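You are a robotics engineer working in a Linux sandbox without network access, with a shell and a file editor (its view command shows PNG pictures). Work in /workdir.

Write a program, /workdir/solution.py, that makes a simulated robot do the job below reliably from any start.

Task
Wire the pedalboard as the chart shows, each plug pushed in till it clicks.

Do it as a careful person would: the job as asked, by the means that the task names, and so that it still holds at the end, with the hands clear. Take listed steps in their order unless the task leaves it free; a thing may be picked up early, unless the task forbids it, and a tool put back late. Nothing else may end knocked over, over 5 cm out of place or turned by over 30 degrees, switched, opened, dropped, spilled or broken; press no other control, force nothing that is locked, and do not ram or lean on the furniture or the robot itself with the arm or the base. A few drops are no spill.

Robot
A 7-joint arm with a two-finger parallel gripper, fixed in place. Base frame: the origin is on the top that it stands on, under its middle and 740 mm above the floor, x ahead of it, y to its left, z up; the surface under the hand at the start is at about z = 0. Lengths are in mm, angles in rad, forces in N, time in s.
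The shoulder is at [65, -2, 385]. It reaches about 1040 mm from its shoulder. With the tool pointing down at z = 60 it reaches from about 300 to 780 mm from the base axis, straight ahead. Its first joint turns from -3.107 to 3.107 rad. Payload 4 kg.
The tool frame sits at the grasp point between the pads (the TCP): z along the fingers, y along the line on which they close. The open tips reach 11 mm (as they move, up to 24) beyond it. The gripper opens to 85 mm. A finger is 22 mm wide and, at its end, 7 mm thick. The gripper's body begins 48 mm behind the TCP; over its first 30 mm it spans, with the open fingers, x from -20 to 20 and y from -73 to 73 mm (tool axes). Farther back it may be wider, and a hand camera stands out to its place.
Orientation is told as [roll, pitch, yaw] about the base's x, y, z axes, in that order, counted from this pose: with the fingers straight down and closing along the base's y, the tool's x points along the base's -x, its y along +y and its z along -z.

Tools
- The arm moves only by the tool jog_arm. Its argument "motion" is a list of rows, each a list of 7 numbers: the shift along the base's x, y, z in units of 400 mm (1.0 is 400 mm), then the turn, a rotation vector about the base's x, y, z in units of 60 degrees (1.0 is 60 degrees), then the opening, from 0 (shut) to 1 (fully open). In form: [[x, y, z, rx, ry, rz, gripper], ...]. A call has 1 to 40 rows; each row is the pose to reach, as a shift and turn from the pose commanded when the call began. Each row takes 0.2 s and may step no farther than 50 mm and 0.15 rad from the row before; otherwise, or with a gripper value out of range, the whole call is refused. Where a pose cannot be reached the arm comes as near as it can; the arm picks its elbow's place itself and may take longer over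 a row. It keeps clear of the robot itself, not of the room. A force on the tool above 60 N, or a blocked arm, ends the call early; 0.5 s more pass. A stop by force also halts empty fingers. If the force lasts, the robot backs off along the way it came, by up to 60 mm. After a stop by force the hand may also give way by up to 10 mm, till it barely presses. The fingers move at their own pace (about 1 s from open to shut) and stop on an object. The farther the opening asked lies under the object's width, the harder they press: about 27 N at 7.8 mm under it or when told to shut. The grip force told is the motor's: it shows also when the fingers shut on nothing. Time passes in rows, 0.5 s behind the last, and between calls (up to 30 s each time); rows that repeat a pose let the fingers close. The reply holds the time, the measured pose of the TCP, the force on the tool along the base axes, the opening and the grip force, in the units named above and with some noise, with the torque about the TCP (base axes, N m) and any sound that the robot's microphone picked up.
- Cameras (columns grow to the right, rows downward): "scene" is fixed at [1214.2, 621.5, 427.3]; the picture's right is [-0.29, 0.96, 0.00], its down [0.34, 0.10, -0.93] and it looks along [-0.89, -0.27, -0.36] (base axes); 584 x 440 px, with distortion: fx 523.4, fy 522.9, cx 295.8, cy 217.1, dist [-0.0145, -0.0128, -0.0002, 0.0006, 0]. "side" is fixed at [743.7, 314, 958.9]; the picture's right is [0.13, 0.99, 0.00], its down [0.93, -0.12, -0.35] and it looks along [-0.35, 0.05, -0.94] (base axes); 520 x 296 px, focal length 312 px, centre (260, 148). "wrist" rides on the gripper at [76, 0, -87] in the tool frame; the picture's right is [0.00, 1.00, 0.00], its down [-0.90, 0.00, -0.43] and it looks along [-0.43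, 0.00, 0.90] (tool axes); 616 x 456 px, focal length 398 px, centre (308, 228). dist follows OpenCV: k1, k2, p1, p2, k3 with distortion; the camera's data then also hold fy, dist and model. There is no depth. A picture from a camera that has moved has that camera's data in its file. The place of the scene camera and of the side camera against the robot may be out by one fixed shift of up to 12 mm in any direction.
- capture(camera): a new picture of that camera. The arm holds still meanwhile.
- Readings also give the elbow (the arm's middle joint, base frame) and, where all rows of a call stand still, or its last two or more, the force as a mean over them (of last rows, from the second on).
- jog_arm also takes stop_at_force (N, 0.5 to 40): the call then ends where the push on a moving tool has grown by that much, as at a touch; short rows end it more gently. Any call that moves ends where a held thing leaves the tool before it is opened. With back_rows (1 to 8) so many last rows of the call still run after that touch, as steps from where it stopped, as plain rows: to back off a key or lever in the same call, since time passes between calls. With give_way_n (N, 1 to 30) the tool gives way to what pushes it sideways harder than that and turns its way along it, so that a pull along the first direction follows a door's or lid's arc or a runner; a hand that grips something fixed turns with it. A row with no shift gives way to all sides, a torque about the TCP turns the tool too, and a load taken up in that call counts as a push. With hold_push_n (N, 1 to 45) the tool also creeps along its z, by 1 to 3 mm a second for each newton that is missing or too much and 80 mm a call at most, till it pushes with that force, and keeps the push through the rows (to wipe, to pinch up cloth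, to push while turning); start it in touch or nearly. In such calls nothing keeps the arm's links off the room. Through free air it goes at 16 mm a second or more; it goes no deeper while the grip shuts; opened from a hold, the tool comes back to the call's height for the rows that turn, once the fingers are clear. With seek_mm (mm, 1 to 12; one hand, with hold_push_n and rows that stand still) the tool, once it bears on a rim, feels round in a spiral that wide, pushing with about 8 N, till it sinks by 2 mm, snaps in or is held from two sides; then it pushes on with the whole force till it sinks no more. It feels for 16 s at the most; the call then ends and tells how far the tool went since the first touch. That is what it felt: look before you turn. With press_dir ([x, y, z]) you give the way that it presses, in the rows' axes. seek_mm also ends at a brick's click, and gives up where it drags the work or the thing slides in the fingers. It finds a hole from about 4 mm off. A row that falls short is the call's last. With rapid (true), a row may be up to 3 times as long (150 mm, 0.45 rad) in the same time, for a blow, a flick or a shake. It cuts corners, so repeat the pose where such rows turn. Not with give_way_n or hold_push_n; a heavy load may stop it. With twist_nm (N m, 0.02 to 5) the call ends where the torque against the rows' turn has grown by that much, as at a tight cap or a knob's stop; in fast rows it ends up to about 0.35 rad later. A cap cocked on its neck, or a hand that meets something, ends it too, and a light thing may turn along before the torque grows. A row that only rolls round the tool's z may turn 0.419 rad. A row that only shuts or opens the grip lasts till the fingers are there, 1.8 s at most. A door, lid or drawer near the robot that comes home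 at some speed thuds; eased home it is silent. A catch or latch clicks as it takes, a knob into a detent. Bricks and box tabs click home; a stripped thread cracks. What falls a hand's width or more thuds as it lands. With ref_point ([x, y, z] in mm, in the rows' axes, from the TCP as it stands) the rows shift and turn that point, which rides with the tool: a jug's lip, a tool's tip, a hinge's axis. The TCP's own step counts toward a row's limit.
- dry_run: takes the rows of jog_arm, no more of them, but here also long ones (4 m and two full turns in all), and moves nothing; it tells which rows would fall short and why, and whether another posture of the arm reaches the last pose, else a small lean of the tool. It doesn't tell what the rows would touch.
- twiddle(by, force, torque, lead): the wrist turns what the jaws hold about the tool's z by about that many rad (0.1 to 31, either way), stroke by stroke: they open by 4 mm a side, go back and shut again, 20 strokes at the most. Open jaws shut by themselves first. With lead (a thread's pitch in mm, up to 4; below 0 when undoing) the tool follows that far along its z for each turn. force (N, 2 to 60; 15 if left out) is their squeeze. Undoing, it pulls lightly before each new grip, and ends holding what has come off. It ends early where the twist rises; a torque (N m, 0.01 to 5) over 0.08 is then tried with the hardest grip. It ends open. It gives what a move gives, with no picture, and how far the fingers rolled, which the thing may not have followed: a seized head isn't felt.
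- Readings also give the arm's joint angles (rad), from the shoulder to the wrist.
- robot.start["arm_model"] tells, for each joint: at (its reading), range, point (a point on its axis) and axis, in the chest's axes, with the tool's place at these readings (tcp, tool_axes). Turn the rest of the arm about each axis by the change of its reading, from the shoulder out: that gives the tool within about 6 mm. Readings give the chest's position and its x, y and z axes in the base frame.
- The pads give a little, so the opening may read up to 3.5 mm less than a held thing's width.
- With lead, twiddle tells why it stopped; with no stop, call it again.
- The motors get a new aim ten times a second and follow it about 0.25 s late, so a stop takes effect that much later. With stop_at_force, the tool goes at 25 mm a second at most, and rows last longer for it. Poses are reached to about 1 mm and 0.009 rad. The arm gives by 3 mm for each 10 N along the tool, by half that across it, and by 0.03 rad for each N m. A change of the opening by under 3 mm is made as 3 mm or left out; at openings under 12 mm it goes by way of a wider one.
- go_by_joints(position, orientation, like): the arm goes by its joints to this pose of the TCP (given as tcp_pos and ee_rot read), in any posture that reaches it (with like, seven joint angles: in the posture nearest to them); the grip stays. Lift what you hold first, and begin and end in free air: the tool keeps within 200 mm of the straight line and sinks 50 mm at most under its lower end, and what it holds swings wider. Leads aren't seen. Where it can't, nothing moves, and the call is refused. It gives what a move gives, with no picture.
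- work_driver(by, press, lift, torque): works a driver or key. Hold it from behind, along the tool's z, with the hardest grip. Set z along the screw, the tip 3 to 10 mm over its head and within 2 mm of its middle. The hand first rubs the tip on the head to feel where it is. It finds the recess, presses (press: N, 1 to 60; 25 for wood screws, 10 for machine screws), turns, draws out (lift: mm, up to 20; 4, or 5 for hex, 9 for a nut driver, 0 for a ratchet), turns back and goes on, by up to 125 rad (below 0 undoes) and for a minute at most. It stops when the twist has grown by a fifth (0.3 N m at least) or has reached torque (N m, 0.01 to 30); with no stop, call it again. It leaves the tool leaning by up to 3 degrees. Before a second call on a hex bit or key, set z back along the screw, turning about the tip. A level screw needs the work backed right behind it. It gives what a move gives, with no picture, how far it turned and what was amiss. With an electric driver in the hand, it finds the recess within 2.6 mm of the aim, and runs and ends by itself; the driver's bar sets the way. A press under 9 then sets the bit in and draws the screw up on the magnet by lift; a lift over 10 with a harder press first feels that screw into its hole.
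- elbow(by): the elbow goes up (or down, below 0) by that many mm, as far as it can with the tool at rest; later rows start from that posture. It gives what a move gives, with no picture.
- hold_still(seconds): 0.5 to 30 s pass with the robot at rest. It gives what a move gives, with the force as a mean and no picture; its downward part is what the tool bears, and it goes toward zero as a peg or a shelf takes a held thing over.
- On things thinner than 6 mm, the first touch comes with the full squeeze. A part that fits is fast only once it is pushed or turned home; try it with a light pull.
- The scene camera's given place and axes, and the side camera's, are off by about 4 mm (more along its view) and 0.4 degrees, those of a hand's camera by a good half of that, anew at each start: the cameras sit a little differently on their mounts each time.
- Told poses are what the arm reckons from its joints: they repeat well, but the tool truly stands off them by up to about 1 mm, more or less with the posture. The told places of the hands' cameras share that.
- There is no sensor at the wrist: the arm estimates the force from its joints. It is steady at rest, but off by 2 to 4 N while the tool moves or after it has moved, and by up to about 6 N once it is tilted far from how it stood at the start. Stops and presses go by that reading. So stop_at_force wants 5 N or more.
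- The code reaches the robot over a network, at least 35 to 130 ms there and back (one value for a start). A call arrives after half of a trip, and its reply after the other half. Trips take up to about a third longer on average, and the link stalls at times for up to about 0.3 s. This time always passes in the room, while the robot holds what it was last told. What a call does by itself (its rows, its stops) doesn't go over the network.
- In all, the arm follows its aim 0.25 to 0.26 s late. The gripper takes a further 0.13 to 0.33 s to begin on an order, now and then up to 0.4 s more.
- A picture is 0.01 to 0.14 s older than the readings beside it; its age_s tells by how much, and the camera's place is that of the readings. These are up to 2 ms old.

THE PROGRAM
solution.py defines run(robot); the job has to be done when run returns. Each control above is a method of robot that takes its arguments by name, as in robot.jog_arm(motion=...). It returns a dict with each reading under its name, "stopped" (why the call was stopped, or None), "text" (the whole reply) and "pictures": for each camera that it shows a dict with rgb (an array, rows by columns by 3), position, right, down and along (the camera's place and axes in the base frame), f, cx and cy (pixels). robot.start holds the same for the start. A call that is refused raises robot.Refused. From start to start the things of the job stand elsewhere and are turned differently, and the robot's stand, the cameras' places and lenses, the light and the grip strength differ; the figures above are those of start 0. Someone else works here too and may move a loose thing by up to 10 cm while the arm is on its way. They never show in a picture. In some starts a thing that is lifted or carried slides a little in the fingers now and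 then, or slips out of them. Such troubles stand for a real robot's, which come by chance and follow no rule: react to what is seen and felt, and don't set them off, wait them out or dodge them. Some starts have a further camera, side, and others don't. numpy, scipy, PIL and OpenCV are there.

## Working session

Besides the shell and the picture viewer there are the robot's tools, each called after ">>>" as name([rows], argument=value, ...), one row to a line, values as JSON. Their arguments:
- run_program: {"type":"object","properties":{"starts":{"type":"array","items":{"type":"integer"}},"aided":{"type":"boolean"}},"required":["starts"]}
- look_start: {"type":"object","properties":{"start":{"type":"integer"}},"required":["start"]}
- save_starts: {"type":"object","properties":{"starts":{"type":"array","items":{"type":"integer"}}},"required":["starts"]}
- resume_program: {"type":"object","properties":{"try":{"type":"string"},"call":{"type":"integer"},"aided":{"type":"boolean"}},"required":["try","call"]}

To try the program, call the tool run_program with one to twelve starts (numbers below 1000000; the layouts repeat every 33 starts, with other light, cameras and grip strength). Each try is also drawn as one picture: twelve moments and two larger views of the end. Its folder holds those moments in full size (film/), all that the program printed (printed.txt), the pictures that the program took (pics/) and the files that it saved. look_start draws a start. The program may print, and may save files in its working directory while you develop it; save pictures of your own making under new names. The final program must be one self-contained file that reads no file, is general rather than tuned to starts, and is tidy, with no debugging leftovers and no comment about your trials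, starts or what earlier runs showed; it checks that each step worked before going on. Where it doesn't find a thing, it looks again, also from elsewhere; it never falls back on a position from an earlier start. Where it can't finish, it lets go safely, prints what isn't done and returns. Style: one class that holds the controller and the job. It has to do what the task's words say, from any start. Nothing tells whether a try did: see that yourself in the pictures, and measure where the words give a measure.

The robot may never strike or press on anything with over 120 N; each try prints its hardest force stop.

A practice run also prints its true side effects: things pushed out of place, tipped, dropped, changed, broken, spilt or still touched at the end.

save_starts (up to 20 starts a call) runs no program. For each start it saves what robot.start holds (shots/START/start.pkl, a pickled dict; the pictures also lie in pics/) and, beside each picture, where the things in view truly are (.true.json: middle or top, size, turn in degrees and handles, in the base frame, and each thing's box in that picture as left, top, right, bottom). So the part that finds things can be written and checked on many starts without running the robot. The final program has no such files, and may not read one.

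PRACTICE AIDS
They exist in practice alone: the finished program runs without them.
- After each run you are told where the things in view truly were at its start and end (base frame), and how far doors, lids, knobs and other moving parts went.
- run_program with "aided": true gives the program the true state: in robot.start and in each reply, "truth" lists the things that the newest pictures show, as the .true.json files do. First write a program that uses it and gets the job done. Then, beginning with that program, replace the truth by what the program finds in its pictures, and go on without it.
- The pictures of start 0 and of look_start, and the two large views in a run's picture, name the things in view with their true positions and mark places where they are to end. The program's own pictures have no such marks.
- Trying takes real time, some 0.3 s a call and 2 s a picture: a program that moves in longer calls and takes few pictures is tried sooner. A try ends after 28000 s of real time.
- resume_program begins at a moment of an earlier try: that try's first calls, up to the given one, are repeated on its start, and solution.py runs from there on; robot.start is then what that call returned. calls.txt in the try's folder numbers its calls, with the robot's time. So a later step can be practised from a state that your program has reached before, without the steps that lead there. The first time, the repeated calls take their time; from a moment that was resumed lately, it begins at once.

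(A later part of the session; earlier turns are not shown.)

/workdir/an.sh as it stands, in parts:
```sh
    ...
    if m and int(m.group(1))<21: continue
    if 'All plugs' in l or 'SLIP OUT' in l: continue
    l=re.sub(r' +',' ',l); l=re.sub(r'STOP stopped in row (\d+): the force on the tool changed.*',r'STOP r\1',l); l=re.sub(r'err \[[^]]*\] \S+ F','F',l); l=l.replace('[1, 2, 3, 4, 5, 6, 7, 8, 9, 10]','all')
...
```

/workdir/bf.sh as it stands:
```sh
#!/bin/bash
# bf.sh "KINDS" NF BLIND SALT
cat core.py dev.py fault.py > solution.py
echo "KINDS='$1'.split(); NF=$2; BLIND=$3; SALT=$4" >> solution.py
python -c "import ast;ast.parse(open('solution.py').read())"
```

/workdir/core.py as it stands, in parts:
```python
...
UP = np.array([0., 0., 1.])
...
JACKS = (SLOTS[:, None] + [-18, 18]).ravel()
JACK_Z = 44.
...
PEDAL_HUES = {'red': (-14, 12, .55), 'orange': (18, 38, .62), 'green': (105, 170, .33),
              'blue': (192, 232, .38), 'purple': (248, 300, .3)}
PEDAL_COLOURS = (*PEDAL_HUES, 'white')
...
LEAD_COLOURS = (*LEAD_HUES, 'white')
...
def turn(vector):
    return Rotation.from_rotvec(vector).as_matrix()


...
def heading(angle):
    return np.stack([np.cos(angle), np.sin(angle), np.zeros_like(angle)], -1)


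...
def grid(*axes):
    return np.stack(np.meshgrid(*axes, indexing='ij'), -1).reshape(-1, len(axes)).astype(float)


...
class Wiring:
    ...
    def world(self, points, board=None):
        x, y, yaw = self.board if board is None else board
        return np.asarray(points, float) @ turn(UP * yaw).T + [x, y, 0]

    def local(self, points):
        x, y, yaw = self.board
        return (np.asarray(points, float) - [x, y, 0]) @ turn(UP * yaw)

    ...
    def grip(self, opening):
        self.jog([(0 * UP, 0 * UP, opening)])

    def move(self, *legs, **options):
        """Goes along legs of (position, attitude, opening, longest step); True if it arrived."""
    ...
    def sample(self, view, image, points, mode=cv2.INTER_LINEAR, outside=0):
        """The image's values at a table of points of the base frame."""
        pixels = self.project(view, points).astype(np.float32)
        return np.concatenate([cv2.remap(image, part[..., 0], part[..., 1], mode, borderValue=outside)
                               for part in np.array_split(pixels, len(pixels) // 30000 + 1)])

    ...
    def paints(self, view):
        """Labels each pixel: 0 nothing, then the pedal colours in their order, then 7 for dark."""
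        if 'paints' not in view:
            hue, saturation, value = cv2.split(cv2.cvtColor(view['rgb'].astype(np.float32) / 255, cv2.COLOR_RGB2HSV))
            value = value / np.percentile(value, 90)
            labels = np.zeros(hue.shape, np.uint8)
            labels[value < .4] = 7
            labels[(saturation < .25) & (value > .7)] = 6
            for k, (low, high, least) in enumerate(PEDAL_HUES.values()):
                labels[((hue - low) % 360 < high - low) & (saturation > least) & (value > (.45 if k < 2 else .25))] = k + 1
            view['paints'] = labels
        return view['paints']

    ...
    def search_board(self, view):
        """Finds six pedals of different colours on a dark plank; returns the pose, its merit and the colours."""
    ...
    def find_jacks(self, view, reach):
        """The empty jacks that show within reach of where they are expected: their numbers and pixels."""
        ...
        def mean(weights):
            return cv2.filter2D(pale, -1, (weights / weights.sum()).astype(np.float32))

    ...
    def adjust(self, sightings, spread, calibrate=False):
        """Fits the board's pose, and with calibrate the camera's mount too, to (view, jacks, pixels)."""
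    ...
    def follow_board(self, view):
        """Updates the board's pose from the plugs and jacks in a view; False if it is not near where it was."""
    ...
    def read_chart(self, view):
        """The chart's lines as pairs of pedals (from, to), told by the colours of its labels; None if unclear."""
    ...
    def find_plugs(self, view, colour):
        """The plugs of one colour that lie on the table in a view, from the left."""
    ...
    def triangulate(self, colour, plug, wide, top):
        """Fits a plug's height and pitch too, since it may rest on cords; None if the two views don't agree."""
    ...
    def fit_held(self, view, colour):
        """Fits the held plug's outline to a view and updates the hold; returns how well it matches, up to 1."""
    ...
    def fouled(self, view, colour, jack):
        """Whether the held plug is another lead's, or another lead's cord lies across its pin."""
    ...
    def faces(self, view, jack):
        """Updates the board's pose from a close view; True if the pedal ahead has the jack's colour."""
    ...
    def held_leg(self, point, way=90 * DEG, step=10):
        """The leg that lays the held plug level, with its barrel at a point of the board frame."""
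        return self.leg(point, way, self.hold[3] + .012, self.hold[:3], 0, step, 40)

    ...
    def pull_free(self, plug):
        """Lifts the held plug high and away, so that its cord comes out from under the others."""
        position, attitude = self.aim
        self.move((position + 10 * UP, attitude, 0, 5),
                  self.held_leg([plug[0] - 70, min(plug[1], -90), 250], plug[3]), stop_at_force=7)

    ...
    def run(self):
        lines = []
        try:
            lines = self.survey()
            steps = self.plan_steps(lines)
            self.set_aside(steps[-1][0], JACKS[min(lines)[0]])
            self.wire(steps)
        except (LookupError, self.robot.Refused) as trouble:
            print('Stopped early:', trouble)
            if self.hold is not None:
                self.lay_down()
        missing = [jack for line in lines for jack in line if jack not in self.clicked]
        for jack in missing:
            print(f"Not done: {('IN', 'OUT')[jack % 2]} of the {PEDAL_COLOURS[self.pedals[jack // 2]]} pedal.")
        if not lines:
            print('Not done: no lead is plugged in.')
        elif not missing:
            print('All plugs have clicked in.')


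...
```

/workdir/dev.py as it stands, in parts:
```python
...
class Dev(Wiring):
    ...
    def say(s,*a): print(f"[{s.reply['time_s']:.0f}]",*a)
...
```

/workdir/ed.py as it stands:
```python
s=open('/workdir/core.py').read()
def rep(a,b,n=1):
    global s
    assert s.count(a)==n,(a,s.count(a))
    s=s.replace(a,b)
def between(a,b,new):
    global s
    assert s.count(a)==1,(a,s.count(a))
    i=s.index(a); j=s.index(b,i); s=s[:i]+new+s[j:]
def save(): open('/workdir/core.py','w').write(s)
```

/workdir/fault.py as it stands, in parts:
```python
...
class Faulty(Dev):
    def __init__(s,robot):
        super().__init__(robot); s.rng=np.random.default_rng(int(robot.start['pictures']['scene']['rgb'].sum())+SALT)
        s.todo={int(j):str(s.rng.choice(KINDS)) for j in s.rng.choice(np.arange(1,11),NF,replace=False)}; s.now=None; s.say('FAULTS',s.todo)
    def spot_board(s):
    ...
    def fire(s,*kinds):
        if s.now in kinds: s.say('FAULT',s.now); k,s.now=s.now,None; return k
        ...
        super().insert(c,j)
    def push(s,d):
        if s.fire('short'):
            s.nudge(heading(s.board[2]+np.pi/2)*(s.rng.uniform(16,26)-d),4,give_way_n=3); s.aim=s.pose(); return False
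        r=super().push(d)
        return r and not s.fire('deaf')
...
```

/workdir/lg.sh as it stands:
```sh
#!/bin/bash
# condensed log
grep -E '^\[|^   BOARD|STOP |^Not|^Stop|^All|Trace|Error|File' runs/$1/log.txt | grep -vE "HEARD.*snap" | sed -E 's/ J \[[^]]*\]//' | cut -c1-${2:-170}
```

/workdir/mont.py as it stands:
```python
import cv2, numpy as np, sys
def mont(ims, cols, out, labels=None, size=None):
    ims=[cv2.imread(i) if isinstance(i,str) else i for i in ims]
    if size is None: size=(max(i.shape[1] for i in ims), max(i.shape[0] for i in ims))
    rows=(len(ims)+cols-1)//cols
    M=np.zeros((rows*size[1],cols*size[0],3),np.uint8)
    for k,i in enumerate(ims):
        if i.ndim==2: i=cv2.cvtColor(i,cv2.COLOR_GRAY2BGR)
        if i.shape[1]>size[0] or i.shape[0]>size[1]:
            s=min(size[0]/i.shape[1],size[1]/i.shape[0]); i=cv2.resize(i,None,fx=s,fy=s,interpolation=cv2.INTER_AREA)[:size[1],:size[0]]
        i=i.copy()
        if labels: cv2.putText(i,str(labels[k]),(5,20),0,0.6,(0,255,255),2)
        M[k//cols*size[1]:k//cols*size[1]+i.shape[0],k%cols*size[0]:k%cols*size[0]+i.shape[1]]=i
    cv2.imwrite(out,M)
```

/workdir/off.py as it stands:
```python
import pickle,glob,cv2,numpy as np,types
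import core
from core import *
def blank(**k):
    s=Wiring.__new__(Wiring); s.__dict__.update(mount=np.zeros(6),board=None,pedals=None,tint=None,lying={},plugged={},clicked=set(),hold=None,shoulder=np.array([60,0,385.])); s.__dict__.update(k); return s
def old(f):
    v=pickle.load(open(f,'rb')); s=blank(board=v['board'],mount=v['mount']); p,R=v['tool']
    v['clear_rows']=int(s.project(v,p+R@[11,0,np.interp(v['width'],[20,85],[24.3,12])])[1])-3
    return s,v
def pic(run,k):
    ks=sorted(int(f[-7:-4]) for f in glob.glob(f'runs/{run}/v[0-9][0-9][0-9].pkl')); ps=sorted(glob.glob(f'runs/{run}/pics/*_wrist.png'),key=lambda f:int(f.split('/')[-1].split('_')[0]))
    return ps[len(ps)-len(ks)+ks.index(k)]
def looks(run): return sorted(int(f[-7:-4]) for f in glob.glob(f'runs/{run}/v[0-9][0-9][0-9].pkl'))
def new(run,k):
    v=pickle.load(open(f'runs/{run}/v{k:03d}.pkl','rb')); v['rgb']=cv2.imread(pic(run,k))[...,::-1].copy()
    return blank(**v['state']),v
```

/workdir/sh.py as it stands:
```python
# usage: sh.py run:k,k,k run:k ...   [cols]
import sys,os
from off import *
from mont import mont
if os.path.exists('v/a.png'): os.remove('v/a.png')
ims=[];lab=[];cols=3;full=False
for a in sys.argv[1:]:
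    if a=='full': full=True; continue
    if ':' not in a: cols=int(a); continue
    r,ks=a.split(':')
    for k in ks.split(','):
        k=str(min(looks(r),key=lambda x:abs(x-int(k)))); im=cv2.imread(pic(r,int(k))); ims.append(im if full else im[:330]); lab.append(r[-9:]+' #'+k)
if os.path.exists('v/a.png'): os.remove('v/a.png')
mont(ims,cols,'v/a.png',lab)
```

```bash
cd /workdir && sed -i "s/    if 'All plugs' in l/    if re.search(r'LOCATE \\\\w+ \\\\[[^]]*\\\\]\\\\s*\$',l): continue\n    if 'All plugs' in l/" an.sh && grep -n -B3 "NOT FACING" runs/025_start332339/log.txt | grep -E "LOOK|board" | cut -c1-120; cat > t16.py <<'E'
# faces() colour statistics
from off import *
import sys,re
np.set_printoptions(suppress=True,linewidth=200,precision=2)
R={}
for g in sys.argv[1:]:
    for r in sorted(glob.glob('runs/'+g)):
        jack=None; fault=False
        for l in open(r+'/log.txt'):
            m=re.search(r'STEP \w+ \S+ (\d+)',l)
            if m: jack=int(m.group(1)); fault=False
            fault|='belief' in l
            m=re.search(r'LOOK#(\d+) insert',l)
            if m and not fault:
                s,v=new(r[5:],int(m.group(1)))
                spots=s.world(grid(JACKS[jack]+np.array([-7,7]),[0],JACK_Z+np.array([-6,6])))
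                a=s.sample(v,v['rgb'],spots[None])[0]; rgb=np.median(a,0).astype(np.float32)
                h,sa,va=cv2.cvtColor(rgb[None,None]/255,cv2.COLOR_RGB2HSV)[0,0]
                R.setdefault((PEDAL_COLOURS[s.pedals[jack//2]],jack),[]).append((h if jack not in(4,5) else (h+180)%360-180,sa,va,r[5:],m.group(1),s.faces(v,jack)))
for k,L in sorted(R.items()):
    A=np.array([x[:3] for x in L]); print(k,len(L),'hue',np.percentile(A[:,0],[0,5,50,95,100]),'sat',np.percentile(A[:,1],[0,5,50,95,100]),'val',np.percentile(A[:,2],[0,50,100]))
    for x in L:
        if not x[5]: print('    ',x)
E
OMP_NUM_THREADS=1 python t16.py '025_*' '021_*' '020_*' '018_*'
```

```text
278-   LOOK#205 insert 
279-   board [10] [0.19 0.26 0.03] 
298-   LOOK#220 insert 
299-   board [10] [-0.08  0.15  0.02] 
318-   LOOK#235 insert 
319-   board [10] [0.04 0.5  0.06] 
338-   LOOK#250 insert 
339-   board [10] [0.09 0.8  0.09] 
('blue', 2) 48 hue [207.04 208.63 211.56 213.86 214.19] sat [0.39 0.46 0.53 0.56 0.6 ] val [0.19 0.34 0.45]
('blue', 3) 47 hue [206.2  207.52 210.67 212.85 213.2 ] sat [0.46 0.47 0.53 0.58 0.58] val [0.26 0.33 0.45]
('green', 6) 47 hue [103.75 109.42 120.   126.71 129.15] sat [0.35 0.42 0.46 0.5  0.5 ] val [0.17 0.22 0.29]
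('green', 7) 46 hue [100.5  106.64 116.36 124.9  129.73] sat [0.38 0.41 0.47 0.5  0.51] val [0.14 0.19 0.24]
('orange', 8) 46 hue [19.88 20.91 22.45 23.8  24.26] sat [0.76 0.78 0.81 0.84 0.86] val [0.28 0.39 0.56]
('orange', 9) 47 hue [20.89 21.25 22.76 24.   24.22] sat [0.72 0.76 0.81 0.84 0.85] val [0.28 0.36 0.5 ]
('purple', 10) 55 hue [274.69 276.08 286.25 312.79 315.  ] sat [0.38 0.4  0.44 0.48 0.5 ] val [0.15 0.21 0.31]
     (np.float32(312.5582), np.float32(0.43434316), np.float32(0.19411765), '025_start332339', '205', np.False_)
     (np.float32(315.00006), np.float32(0.43956015), np.float32(0.17843138), '025_start332339', '220', np.False_)
     (np.float32(313.3334), np.float32(0.45454517), np.float32(0.19411765), '025_start332339', '235', np.False_)
     (np.float32(312.00006), np.float32(0.43956015), np.float32(0.17843138), '025_start332339', '250', np.False_)
('red', 4) 48 hue [4.17 5.8  6.53 7.66 8.  ] sat [0.75 0.76 0.79 0.83 0.84] val [0.29 0.37 0.54]
('red', 5) 71 hue [5.85 6.12 6.94 8.55 9.15] sat [0.7  0.74 0.78 0.82 0.83] val [0.24 0.34 0.47]
('white', 1) 50 hue [26.32 27.07 32.2  38.21 43.55] sat [0.13 0.15 0.21 0.27 0.33] val [0.43 0.64 0.8 ]
```

```bash
cd /workdir && python sh.py full 2 025_start332339:205,4 025_start330468:4 025_start330000:171
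```

```text
(no output)
```

View /workdir/v/a.png

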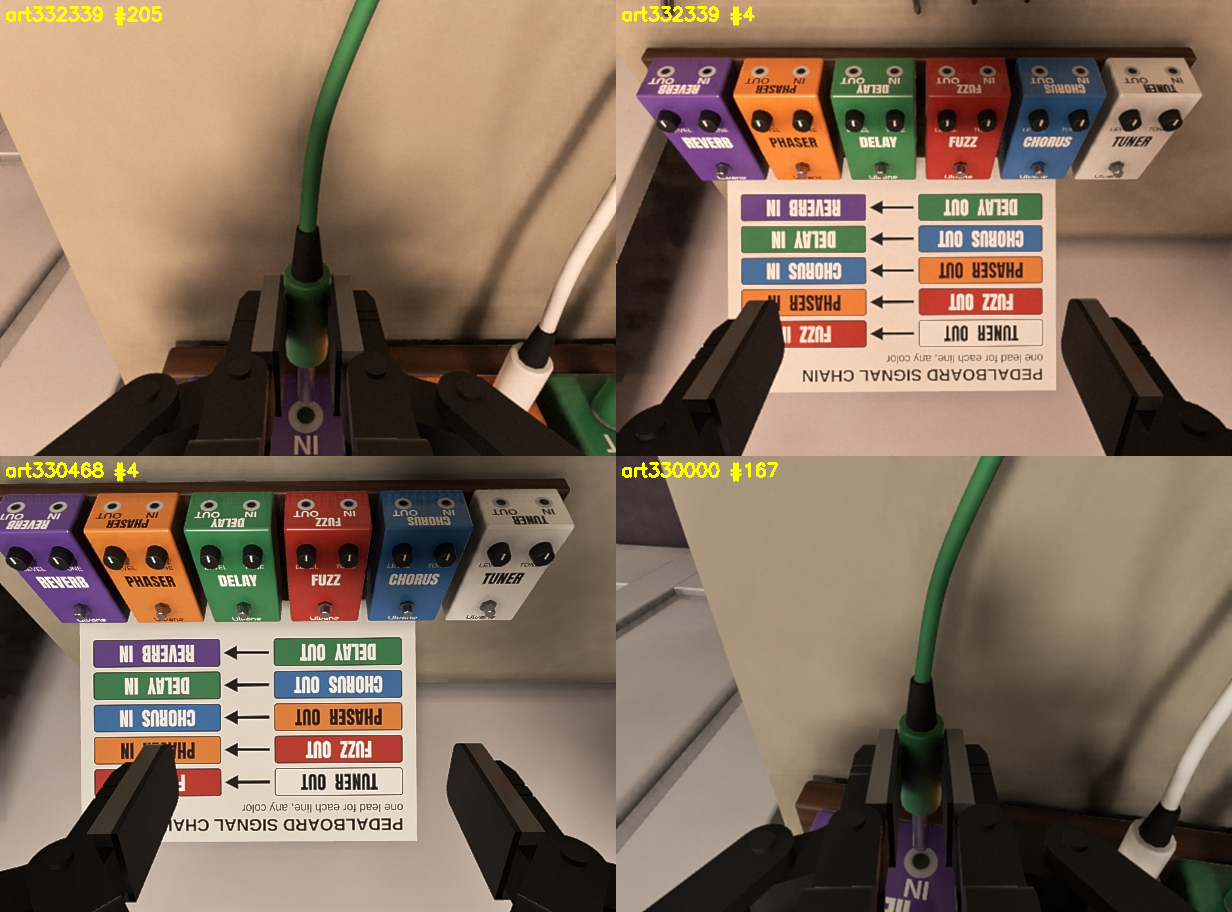

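```bash
cd /workdir && python - <<'E'
from ed import *
between('''        if colour not in PEDAL_HUES:
            return saturation < .4''','''    # ---- Picking and laying down''','''        gaps = {name: abs((hue - (low + high) / 2 + 180) % 360 - 180) - (high - low) / 2
                for name, (low, high, _) in PEDAL_HUES.items()}
        if colour not in gaps:
            return saturation < (.55 if gaps['orange'] < 15 else .33)
        return gaps[colour] < max(min(gaps.values()), 0) + 12

''')
save()
E
OMP_NUM_THREADS=1 python t16.py '025_*' | grep -v "^('"; python - <<'E'
from off import *
np.set_printoptions(suppress=True,linewidth=200,precision=3)
T=[]
for r in sorted(glob.glob('runs/02[015]_*')+glob.glob('runs/018_*')):
    k=looks(r[5:]); s,v=new(r[5:],k[0]); p=s.sample(v,v['rgb'],s.world(grid(np.arange(-100,100,5),[150],[90]))[None]) if False else None
    rgb=v['rgb'].reshape(-1,3).astype(float); b=rgb.mean(1); top=rgb[(b>np.percentile(b,85))&(b<np.percentile(b,95))].mean(0)
    s2,_=new(r[5:],k[-1]); T.append((r[5:],s2.tint[0]-s2.tint[2],s2.tint[1],np.log(top[0]/top[2]),np.log(top[1]/np.sqrt(top[0]*top[2])),top.mean()))
A=np.array([t[1:] for t in T]); print(len(A)); print(np.percentile(A,[0,5,25,50,75,95,100],axis=0))
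for t in sorted(T,key=lambda t:t[1])[:3]+sorted(T,key=lambda t:t[1])[-3:]: print(t[0],np.array(t[1:]))
E
```

```text
48
[[  0.201   0.005   0.042  -0.018 159.773]
 [  0.212   0.007   0.061  -0.011 175.388]
 [  0.259   0.012   0.102  -0.004 186.888]
 [  0.297   0.017   0.139   0.003 201.042]
 [  0.319   0.023   0.16    0.012 211.403]
 [  0.363   0.032   0.216   0.021 221.225]
 [  0.444   0.037   0.27    0.025 226.779]]
025_start332572 [  0.201   0.009   0.049  -0.007 180.323]
025_start332105 [  0.202   0.023   0.042   0.007 217.627]
021_start200 [  0.209   0.018   0.052   0.005 194.787]
018_start16 [  0.364   0.033   0.167   0.021 220.817]
020_start41440 [  0.418   0.007   0.232  -0.002 221.444]
025_start332339 [  0.444   0.01    0.27   -0.01  203.895]
```

```bash
cd /workdir && cat > t17.py <<'E'
# colour-cast stress test on logged views
from off import *
import sys,re,os
from multiprocessing import Pool
np.set_printoptions(suppress=True,linewidth=200,precision=2)
CASTS={'none':(0,0,0),'warm':(.045,-.01,-.045),'cool':(-.045,.01,.045),'dark':(-.25,-.27,-.25),'bright':(.15,.17,.15)}
def load(run,k,g):
    s,v=new(run,k); v.pop('paints',0); v.pop('masks',0); v['rgb']=(v['rgb']*np.exp(g)).round().clip(0,255).astype(np.uint8); return s,v
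def job(a):
    run,name=a; g=np.array(CASTS[name]); out=[]; ev=[]; jack=col=None
    for l in open(f'runs/{run}/log.txt'):
        m=re.search(r'STEP (\w+) \S+ (\d+)',l)
        if m: col,jack=m.group(1),int(m.group(2))
        m=re.search(r'LOOK#(\d+) (\w+)',l)
        if m: ev.append((int(m.group(1)),m.group(2),col,jack))
    s,v=load(run,ev[0][0],g); b,merit,ped=s.search_board(v); s.board=b; j,px=s.find_jacks(v,25); s.adjust([(v,j,px)],30); s.pedals=ped
    ch=s.read_chart(v); good=lambda c:c is not None and sorted(c)==[(0,2),(1,3),(2,4),(3,5),(4,1)]
    out.append('merit %.1f j%d %s chart %s'%(merit,len(j),'' if list(ped)==[5,3,0,2,1,4] else ped,'ok' if good(ch) else ch))
    tint=None; lo=[]; hs=[]
    for i,(k,who,col,jack) in enumerate(ev):
        if who=='overview' and tint is None:
            s,v=load(run,k,g); s.tint=None; s.follow_board(v); n=[len(s.find_plugs(v,c)) for c in LEAD_COLOURS]; tint=s.tint; out.append(''.join(map(str,n)))
        if who=='locate' and col in('white','green','yellow') and jack in(4,5,8,10):
            _,w=load(run,ev[i-1][0],g); s,t=load(run,k,g); s.tint=tint; cam=s.local(t['position']); plug=min(s.lying[col],key=lambda p:abs(p[0]-cam[0]))
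            f=[q for q in s.find_plugs(w,col) if np.hypot(*(q-plug)[:2])<14]; p=s.triangulate(col,plug,w,t)
            if p is None or not f or np.hypot(*(p[:2]-plug[:2]))>5 or p[2]>12: lo.append((k,col,len(f),p))
        if who=='insert':
            s,v=load(run,k,g); s.tint=tint; fa=s.faces(v,jack); m=s.fit_held(v,col); fo=s.fouled(v,col,jack); hs.append((m,*s.hold))
            if not fa or m<.4 or fo: lo.append((k,col,'faces',fa,'m %.2f'%m,'foul',fo))
    return run,name,out,lo,np.array(hs)
if __name__=='__main__':
    J=[(r[5:],c) for g in sys.argv[1:] for r in sorted(glob.glob('runs/'+g)) for c in CASTS]
    with Pool(2) as p:
        for run,name,out,lo,hs in p.imap(job,J):
            if name=='none': h0=hs
            d=hs-h0; tip=abs(d[:,3]+49*d[:,4]).max()
            print(run[4:],name,*out,'minmatch %.2f dtip %.1f dy %.1f'%(hs[:,0].min(),tip,abs(d[:,2]).max()),lo or '',flush=True)
E
time OMP_NUM_THREADS=1 timeout 570 python t17.py '025_*' 020_start41440
```

```text
start330000 none merit 8.6 j12  chart ok 22222 minmatch 0.65 dtip 0.0 dy 0.0 
start330000 warm merit 8.3 j10  chart ok 22222 minmatch 0.66 dtip 0.5 dy 0.0 
start330000 cool merit 8.6 j12  chart ok 22222 minmatch 0.65 dtip 0.2 dy 0.0 
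start330000 dark merit 8.6 j12  chart ok 22222 minmatch 0.63 dtip 0.2 dy 0.0 
start330000 bright merit 8.6 j12  chart ok 22222 minmatch 0.66 dtip 0.1 dy 0.0 
start330234 none merit 8.9 j12  chart ok 22222 minmatch 0.68 dtip 0.0 dy 0.0 
start330234 warm merit 8.5 j12  chart ok 22222 minmatch 0.70 dtip 0.3 dy 0.0 
start330234 cool merit 9.0 j12  chart ok 22222 minmatch 0.66 dtip 0.2 dy 0.0 
start330234 dark merit 8.9 j12  chart ok 22222 minmatch 0.67 dtip 0.1 dy 0.0 
start330234 bright merit 8.9 j12  chart ok 22222 minmatch 0.69 dtip 0.1 dy 0.0 
start330468 none merit 8.3 j12  chart None 22222 minmatch 0.59 dtip 0.0 dy 0.0 
start330468 warm merit 7.8 j11  chart None 22222 minmatch 0.60 dtip 0.2 dy 0.0 
start330468 cool merit 8.4 j12  chart None 22222 minmatch 0.60 dtip 0.1 dy 0.0 
start330468 dark merit 8.4 j10  chart None 22222 minmatch 0.60 dtip 0.2 dy 0.0 
start330468 bright merit 8.4 j10  chart None 22222 minmatch 0.59 dtip 0.2 dy 0.0 
start330701 none merit 8.6 j12  chart ok 22222 minmatch 0.56 dtip 0.0 dy 0.0 
start330701 warm merit 8.3 j12  chart ok 22222 minmatch 0.56 dtip 0.2 dy 0.0 
start330701 cool merit 8.7 j12  chart ok 22222 minmatch 0.56 dtip 0.3 dy 0.0 
start330701 dark merit 8.7 j12  chart ok 22222 minmatch 0.55 dtip 0.1 dy 0.0 
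start330701 bright merit 8.7 j12  chart ok 22222 minmatch 0.56 dtip 0.2 dy 0.0 
start330936 none merit 8.7 j12  chart ok 22222 minmatch 0.60 dtip 0.0 dy 0.0 
start330936 warm merit 8.1 j11  chart ok 22222 minmatch 0.62 dtip 0.3 dy 0.0 
start330936 cool merit 8.8 j12  chart ok 22222 minmatch 0.59 dtip 0.4 dy 0.0 
start330936 dark merit 8.7 j12  chart ok 22222 minmatch 0.56 dtip 0.5 dy 0.0 
start330936 bright merit 8.8 j12  chart ok 22222 minmatch 0.59 dtip 0.4 dy 0.0 
start331172 none merit 8.9 j12  chart ok 22222 minmatch 0.57 dtip 0.0 dy 0.0 
start331172 warm merit 8.6 j12  chart ok 22222 minmatch 0.58 dtip 0.1 dy 0.0 
start331172 cool merit 8.9 j12  chart ok 22222 minmatch 0.57 dtip 0.1 dy 0.0 
start331172 dark merit 8.9 j12  chart ok 22222 minmatch 0.57 dtip 0.1 dy 0.0 
start331172 bright merit 8.9 j12  chart ok 22222 minmatch 0.58 dtip 0.1 dy 0.0 
start331405 none merit 8.6 j12  chart ok 22222 minmatch 0.64 dtip 0.0 dy 0.0 
start331405 warm merit 8.1 j12  chart ok 22222 minmatch 0.65 dtip 0.1 dy 0.0 
start331405 cool merit 9.0 j12  chart ok 22222 minmatch 0.62 dtip 0.1 dy 0.0 
start331405 dark merit 8.7 j12  chart ok 22222 minmatch 0.65 dtip 0.1 dy 0.0 
start331405 bright merit 8.6 j12  chart ok 22222 minmatch 0.65 dtip 0.0 dy 0.0 
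start331638 none merit 7.8 j11  chart ok 22222 minmatch 0.60 dtip 0.0 dy 0.0 
start331638 warm merit 7.4 j11  chart ok 22222 minmatch 0.60 dtip 0.2 dy 0.0 
start331638 cool merit 7.9 j11  chart ok 22222 minmatch 0.59 dtip 0.2 dy 0.0 
start331638 dark merit 7.8 j11  chart ok 22222 minmatch 0.60 dtip 0.3 dy 0.0 
start331638 bright merit 7.8 j11  chart ok 22222 minmatch 0.60 dtip 0.3 dy 0.0 
start331873 none merit 8.6 j12  chart ok 22222 minmatch 0.73 dtip 0.0 dy 0.0 
start331873 warm merit 8.6 j12  chart ok 22222 minmatch 0.74 dtip 0.2 dy 0.0 
start331873 cool merit 8.6 j12  chart ok 22222 minmatch 0.71 dtip 0.2 dy 0.0 
start331873 dark merit 8.6 j12  chart ok 22222 minmatch 0.73 dtip 0.1 dy 0.0 
start331873 bright merit 8.6 j12  chart ok 22222 minmatch 0.74 dtip 0.1 dy 0.0 
start332105 none merit 8.9 j12  chart ok 22222 minmatch 0.66 dtip 0.0 dy 0.0 
start332105 warm merit 8.9 j12  chart ok 22222 minmatch 0.67 dtip 0.2 dy 0.0 
start332105 cool merit 8.9 j12  chart ok 22222 minmatch 0.65 dtip 0.3 dy 0.0 
start332105 dark merit 8.9 j12  chart ok 22222 minmatch 0.66 dtip 0.3 dy 0.0 
start332105 bright merit 8.9 j12  chart ok 22222 minmatch 0.67 dtip 0.3 dy 0.0 
start332339 none merit 7.2 j10  chart ok 22222 minmatch 0.63 dtip 0.0 dy 0.0 
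start332339 warm merit 6.2 j10 [0 3 0 2 1 4] chart None 22222 minmatch 0.65 dtip 0.2 dy 0.0 
start332339 cool merit 8.2 j12  chart ok 22222 minmatch 0.61 dtip 0.3 dy 0.0 
start332339 dark merit 7.1 j10  chart ok 22222 minmatch 0.62 dtip 0.2 dy 0.0 
start332339 bright merit 7.4 j12  chart ok 22222 minmatch 0.64 dtip 0.3 dy 0.0 
start332572 none merit 8.4 j12  chart ok 22222 minmatch 0.53 dtip 0.0 dy 0.0 
start332572 warm merit 8.3 j12  chart ok 22222 minmatch 0.52 dtip 0.6 dy 0.0 
start332572 cool merit 8.4 j12  chart ok 22222 minmatch 0.53 dtip 0.2 dy 0.0 
start332572 dark merit 8.4 j12  chart ok 22222 minmatch 0.55 dtip 0.7 dy 0.0 
start332572 bright merit 8.4 j12  chart ok 22222 minmatch 0.53 dtip 0.1 dy 0.0 
start41440 none merit 8.1 j12  chart ok 22222 minmatch 0.75 dtip 0.0 dy 0.0 
start41440 warm merit 7.0 j12  chart ok 22222 minmatch 0.76 dtip 0.2 dy 0.0 
start41440 cool merit 8.6 j12  chart ok 22222 minmatch 0.73 dtip 0.1 dy 0.0 
start41440 dark merit 8.1 j12  chart ok 22222 minmatch 0.74 dtip 0.1 dy 0.0 
start41440 bright merit 8.5 j12  chart ok 22222 minmatch 0.75 dtip 0.2 dy 0.0 
real	5m44.217s
user	10m58.237s
sys	0m5.507s
```

```bash
cd /workdir && cp core.py core_v4.py && python - <<'E'
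from ed import *
rep('''            hue, saturation, value = cv2.split(cv2.cvtColor(view['rgb'].astype(np.float32) / 255, cv2.COLOR_RGB2HSV))
''','''            rgb = view['rgb'].astype(np.float32) / 255
            bright = np.median(rgb[rgb.mean(-1) >= np.percentile(rgb.mean(-1), 85)], 0)
            hue, saturation, value = cv2.split(cv2.cvtColor(rgb * (bright.mean() / bright) ** .5, cv2.COLOR_RGB2HSV))
''')
save()
E
ls shots | wc -l; ls runs/025_start330000/pics | head -5; cat > t18.py <<'E'
# old vs new paints: front views (with casts) and the fixed cameras of logged runs
from off import *
import core_v4,sys,json,re
from multiprocessing import Pool
CASTS={'none':(0,0,0),'warm':(.06,-.015,-.06),'cool':(-.06,.015,.06)}
def job(run):
    ks=looks(run); sb,_=new(run,ks[6]); true=sb.board; out={}
    for cls in (core_v4.Wiring,Wiring):
        res=[]
        for name,g in CASTS.items():
            s,v=new(run,ks[0]); s.__class__=cls; v.pop('paints',0); v['rgb']=(v['rgb']*np.exp(g)).round().clip(0,255).astype(np.uint8)
            b,m,p=s.search_board(v); s.board=b; j,px=s.find_jacks(v,25); s.adjust([(v,j,px)],30); s.pedals=p; c=s.read_chart(v)
            res.append('%.1f/%d%s%s'%(m,len(j),'' if list(p)==[5,3,0,2,1,4] else 'PED','' if c and sorted(c)==[(0,2),(1,3),(2,4),(3,5),(4,1)] else 'n' if c is None else 'WRONG'))
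        out[cls.__module__]=' '.join(res)
    return run,out
if __name__=='__main__':
    with Pool(2) as p:
        for run,out in p.imap(job,[r[5:] for g in sys.argv[1:] for r in sorted(glob.glob('runs/'+g))]): print(run,'|',out['core_v4'],'|',out['core'],flush=True)
E
time OMP_NUM_THREADS=1 timeout 570 python t18.py '025_*' '020_*' '018_*'
```

```text
33
000_scene.json
000_scene.png
000_side.json
000_side.png
000_wrist.json
025_start330000 | 8.6/12 7.9/10 8.5/12 | 8.6/12 8.6/12 8.5/12
025_start330234 | 8.9/12 8.4/12 9.0/12n | 9.0/12 9.0/12 9.0/12n
025_start330468 | 8.3/12n 7.6/12n 8.4/12n | 8.4/12n 8.4/10n 8.4/12n
025_start330701 | 8.6/12 8.1/12 8.6/12 | 8.7/12 8.6/12 8.6/12
025_start330936 | 8.7/12 7.4/12 8.8/12 | 8.8/12 8.8/12 8.8/12
025_start331172 | 8.9/12 8.4/12 8.9/12 | 8.9/12 8.9/12 8.9/12
025_start331405 | 8.6/12 7.8/12 8.9/12 | 9.0/12 8.7/12 9.0/12
025_start331638 | 7.8/11 7.2/11PEDn 7.9/11 | 7.9/11 7.8/11 7.9/11
025_start331873 | 8.6/12 8.5/10 8.6/12 | 8.6/12 8.6/12 8.6/12
025_start332105 | 8.9/12 8.8/12 8.9/12n | 8.9/12 8.9/12 8.9/12
025_start332339 | 7.2/10 5.9/12PEDn 8.3/12 | 8.4/12 8.1/12 8.6/12
025_start332572 | 8.4/12 8.2/12 8.4/12 | 8.4/12 8.4/12 8.4/12
020_start103389 | 8.9/12 8.5/12 8.9/12 | 8.9/12 8.9/12 8.9/12
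020_start10447 | 8.9/12n 8.2/12n 8.9/12n | 8.9/12n 8.9/12n 8.9/12n
020_start113745 | 8.9/12 8.1/11 8.8/12 | 8.9/12 8.9/12 8.8/12
020_start116 | 8.9/12 8.3/12 8.9/12 | 8.9/12 8.9/12 8.9/12
020_start20778 | 8.5/12n 7.6/12n 8.5/12n | 8.6/12n 8.6/12n 8.6/12n
020_start31109 | 8.2/12 7.1/12PEDn 8.6/12 | 8.6/12 8.4/12 8.6/12
020_start41440 | 8.1/12 6.6/12n 8.7/12 | 8.6/12 8.5/12 8.7/12
020_start51770 | 8.4/12 7.2/12PEDn 8.8/12 | 8.9/12 8.7/12 8.9/12
020_start62102 | 8.6/12 7.3/12PEDn 8.6/12 | 8.6/12 8.6/12 8.6/12
020_start72433 | 9.0/12 8.0/12 9.0/12 | 9.0/12 9.0/12 9.0/12
020_start82739 | 8.8/12 8.3/12 8.7/12 | 8.8/12 8.8/12 8.8/12
020_start93065 | 8.9/12 8.4/12 8.8/12 | 8.9/12 8.9/12 8.8/12
018_start1 | 8.3/12 7.2/12n 8.6/12 | 8.6/12 8.4/12 8.6/12
018_start11 | 8.4/12 7.8/12 8.4/11 | 8.4/12 8.4/12 8.4/12
018_start12 | 8.6/12 8.1/12 8.4/12 | 8.6/12 8.6/12 8.5/12
018_start13 | 8.6/12 7.6/12 8.9/12 | 8.9/12 8.9/12 8.9/12
018_start15 | 8.4/11 7.6/12 8.5/12 | 8.6/12 8.4/11 8.6/12
018_start16 | 8.6/10 7.6/12n 8.9/12 | 8.9/12 8.7/12 8.9/12
018_start2 | 8.6/12 8.1/12 8.6/12 | 8.6/12 8.6/12 8.6/12
018_start30 | 8.8/12 7.8/12 8.8/12 | 8.8/12 8.8/12 8.8/12
018_start4 | 8.4/12 7.6/11 8.3/12 | 8.4/12 8.4/10 8.4/12
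018_start5 | 8.4/12 7.6/12 8.5/12 | 8.5/12 8.4/12 8.4/12
018_start7 | 8.7/12 7.8/12 8.7/12 | 8.7/12 8.7/12 8.7/12
018_start9 | 8.4/11 7.9/12 8.3/12 | 8.4/12 8.3/12 8.3/12
real	0m51.499s
user	1m32.469s
sys	0m6.241s
```

```bash
cd /workdir && cat runs/025_start330000/pics/000_scene.json | head -c 600; echo; cat > t19.py <<'E'
# old vs new paints on the fixed cameras, and on the second chart views
from off import *
import core_v4,sys,json,re,os
from multiprocessing import Pool
def job(run):
    ks=looks(run); sb,_=new(run,ks[6]); true=sb.board; out=[]
    for cam in ('scene','side'):
        f=f'runs/{run}/pics/000_{cam}'
        if not os.path.exists(f+'.png'): continue
        for cls in (core_v4.Wiring,Wiring):
            v=json.load(open(f+'.json')); v['rgb']=cv2.imread(f+'.png')[...,::-1].copy(); v['position']=np.array(v['position']); s=blank(); s.__class__=cls
            b,m,p=s.search_board(v); out.append('%s %.1f/%.0f'%(cam if cls is not Wiring else '->',m,np.hypot(*(b-true)[:2]) if b is not None else -1))
    L=open(f'runs/{run}/log.txt').read()
    if 'CHART None' in L:
        s,v=new(run,ks[1]); v.pop('paints',0); out.append(str(s.read_chart(v)))
    return run,out
if __name__=='__main__':
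    with Pool(2) as p:
        for run,out in p.imap(job,[r[5:] for g in sys.argv[1:] for r in sorted(glob.glob('runs/'+g))]): print(run,*out,flush=True)
E
time OMP_NUM_THREADS=1 timeout 570 python t19.py '025_*' '020_*' '018_*' '021_*'
```

```text
{"position": [1169.9, 736.2, 435.8], "right": [-0.4104, 0.9119, 0.0], "down": [0.3393, 0.1527, -0.9282], "along": [-0.8465, -0.3809, -0.3721], "f": 519.5, "cx": 295.8, "cy": 217.1, "fy": 519.0, "dist": [-0.0145, -0.0128, -0.0002, 0.0006, 0], "model": "radial", "age_s": 0.036}
025_start330000 scene 8.4/15 -> 8.4/14 side 6.2/80 -> 6.1/79
025_start330234 scene 6.6/12 -> 6.6/12 side 6.3/33 -> 6.4/35
025_start330468 scene 6.9/31 -> 7.2/30 side 6.1/23 -> 5.9/83 [(3, 5), (1, 3), (4, 1), (2, 4), (0, 2)]
025_start330701 scene 9.0/8 -> 9.0/6 side 8.0/22 -> 8.0/22
025_start330936 scene 7.3/19 -> 7.3/20 side 5.6/43 -> 5.9/86
025_start331172 scene 7.6/21 -> 7.8/20 side 7.7/12 -> 7.5/13
025_start331405 scene 8.6/16 -> 8.5/14 side 5.8/25 -> 6.0/25
025_start331638 scene 7.9/51 -> 7.6/51 side 8.1/9 -> 8.2/9
025_start331873 scene 8.9/17 -> 8.9/17 side 8.6/21 -> 8.6/21
025_start332105 scene 8.8/11 -> 8.7/11 side 8.8/9 -> 8.8/9
025_start332339 scene 8.5/3 -> 8.6/3 side 5.8/46 -> 5.8/92 None
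025_start332572 scene 7.9/3 -> 7.9/3 side 8.9/12 -> 8.8/10
020_start103389 scene 7.9/14 -> 7.8/14 side 7.6/2 -> 7.7/2
020_start10447 scene 8.9/3 -> 8.9/4 side 7.5/17 -> 7.6/17 [(3, 5), (1, 3), (4, 1), (2, 4), (0, 2)]
020_start113745 scene 7.9/9 -> 7.8/6 side 7.6/8 -> 7.5/8
020_start116 scene 8.3/5 -> 8.1/5 side 8.5/13 -> 8.4/12
020_start20778 scene 8.1/9 -> 8.2/10 side 8.5/2 -> 8.6/2 [(3, 5), (1, 3), (4, 1), (2, 4), (0, 2)]
020_start31109 scene 8.6/13 -> 8.6/14 side 6.6/20 -> 8.4/20
020_start41440 scene 7.2/7 -> 7.2/6 side 6.5/9 -> 6.1/43
020_start51770 scene 8.3/23 -> 8.7/20 side 7.4/11 -> 7.5/12
020_start62102 scene 8.1/35 -> 8.4/35 side 6.7/12 -> 6.7/14
020_start72433 scene 7.4/17 -> 7.2/16 side 6.5/75 -> 6.5/75
020_start82739 scene 7.9/28 -> 7.7/26 side 6.7/16 -> 6.7/20
020_start93065 scene 7.7/17 -> 7.5/19 side 6.0/11 -> 5.9/11
018_start1 scene 7.8/6 -> 7.9/2 side 7.8/10 -> 7.9/9
018_start11 scene 9.0/7 -> 9.0/7 side 5.1/104 -> 5.4/79
018_start12 scene 8.4/12 -> 8.5/13 side 5.8/78 -> 6.2/78
018_start13 scene 7.3/4 -> 8.1/8 side 7.0/2 -> 7.1/2
018_start15 scene 7.9/34 -> 8.0/34 side 8.2/13 -> 8.2/14
018_start16 scene 7.8/10 -> 7.8/9 side 6.0/42 -> 6.0/8
018_start2 scene 9.0/8 -> 9.0/8 side 7.2/2 -> 7.3/5
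018_start30 scene 9.0/6 -> 8.9/5 side 8.1/13 -> 8.1/13
018_start4 scene 8.9/14 -> 9.0/14 side 6.8/8 -> 7.0/7
018_start5 scene 8.7/3 -> 8.6/2 side 6.2/12 -> 5.9/14
018_start7 scene 8.9/1 -> 8.7/2 side 8.7/15 -> 8.7/15
018_start9 scene 9.0/5 -> 9.0/5 side 7.5/28 -> 7.5/28
021_start200 scene 7.5/30 -> 7.5/33 side 5.1/9 -> 4.9/15
021_start201 scene 8.2/3 -> 8.3/2 side 7.1/10 -> 7.3/10
021_start202 scene 8.6/4 -> 8.5/4 side 8.4/21 -> 8.4/23
021_start203 scene 8.6/25 -> 8.6/26 side 6.0/33 -> 5.7/84
021_start204 scene 8.4/7 -> 8.2/6 side 8.4/5 -> 8.4/5
021_start205 scene 8.4/29 -> 8.5/32 side 8.8/2 -> 8.9/1
021_start207 scene 8.9/14 -> 9.0/14 side 7.1/26 -> 7.1/18 [(3, 5), (1, 3), (4, 1), (2, 4), (0, 2)]
021_start209 scene 8.2/7 -> 8.3/6 side 7.6/1 -> 7.5/0
021_start210 scene 7.5/21 -> 7.5/21 side 6.0/97 -> 6.1/97
021_start220 scene 8.6/10 -> 8.6/11 side 5.5/32 -> 5.7/21
021_start223 scene 8.7/12 -> 8.7/12 side 6.8/6 -> 6.5/73
021_start228 scene 9.0/8 -> 8.9/8 side 5.8/19 -> 6.1/6
real	0m40.924s
user	1m10.737s
sys	0m8.608s
```

```bash
cd /workdir && python - <<'E'
from ed import *
rep('except (LookupError, self.robot.Refused) as trouble:','except (LookupError, ValueError, cv2.error, self.robot.Refused) as trouble:')
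save()
f=open('fault.py').read()
f=f.replace("""    def push(s,d):""","""    def pull_free(s,plug):
        if not s.fire('drop_high'): return super().pull_free(plug)
        p,R=s.aim; g,G,_,_=s.held_leg([plug[0]-70,min(plug[1],-90),250],plug[3]); f=s.rng.uniform(.3,1)
        s.move((p+10*UP,R,0,5),(p+(g-p)*f,G,0,10),stop_at_force=7); s.grip(25); s.grip(0)
    def pick(s,plug,plan):
        if s.fire('moved'):
            d=s.rng.uniform(8,60)*heading(np.array(s.rng.uniform(-3.4,.3))); plug=plug+np.r_[d,0,0]; plan=dict(plan,position=plan['position']+turn(UP*s.board[2])@d)
        return super().pick(plug,plan)
    def push(s,d):""")
f=f.replace("s.now=None; s.say('FAULTS',s.todo)","s.now=None; s.todo[9]=str(s.rng.choice(['drop_high','drop_mid'])); s.todo[2]='drop_mid' if s.rng.random()<.5 else s.todo.get(2); s.say('FAULTS',s.todo)")
open('fault.py','w').write(f)
E
./bf.sh "drop_mid drop_mid drop_front moved slide" 3 0.0 7 && python -c "
s=[440022+33*i*5+l for i,l in enumerate([1,2,4,5,7,9,10,13,14,18,23,27])]
print(s,[x%33 for x in s])"
```

```text
[440023, 440189, 440356, 440522, 440689, 440856, 441022, 441190, 441356, 441525, 441695, 441864] [1, 2, 4, 5, 7, 9, 10, 13, 14, 18, 23, 27]
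```

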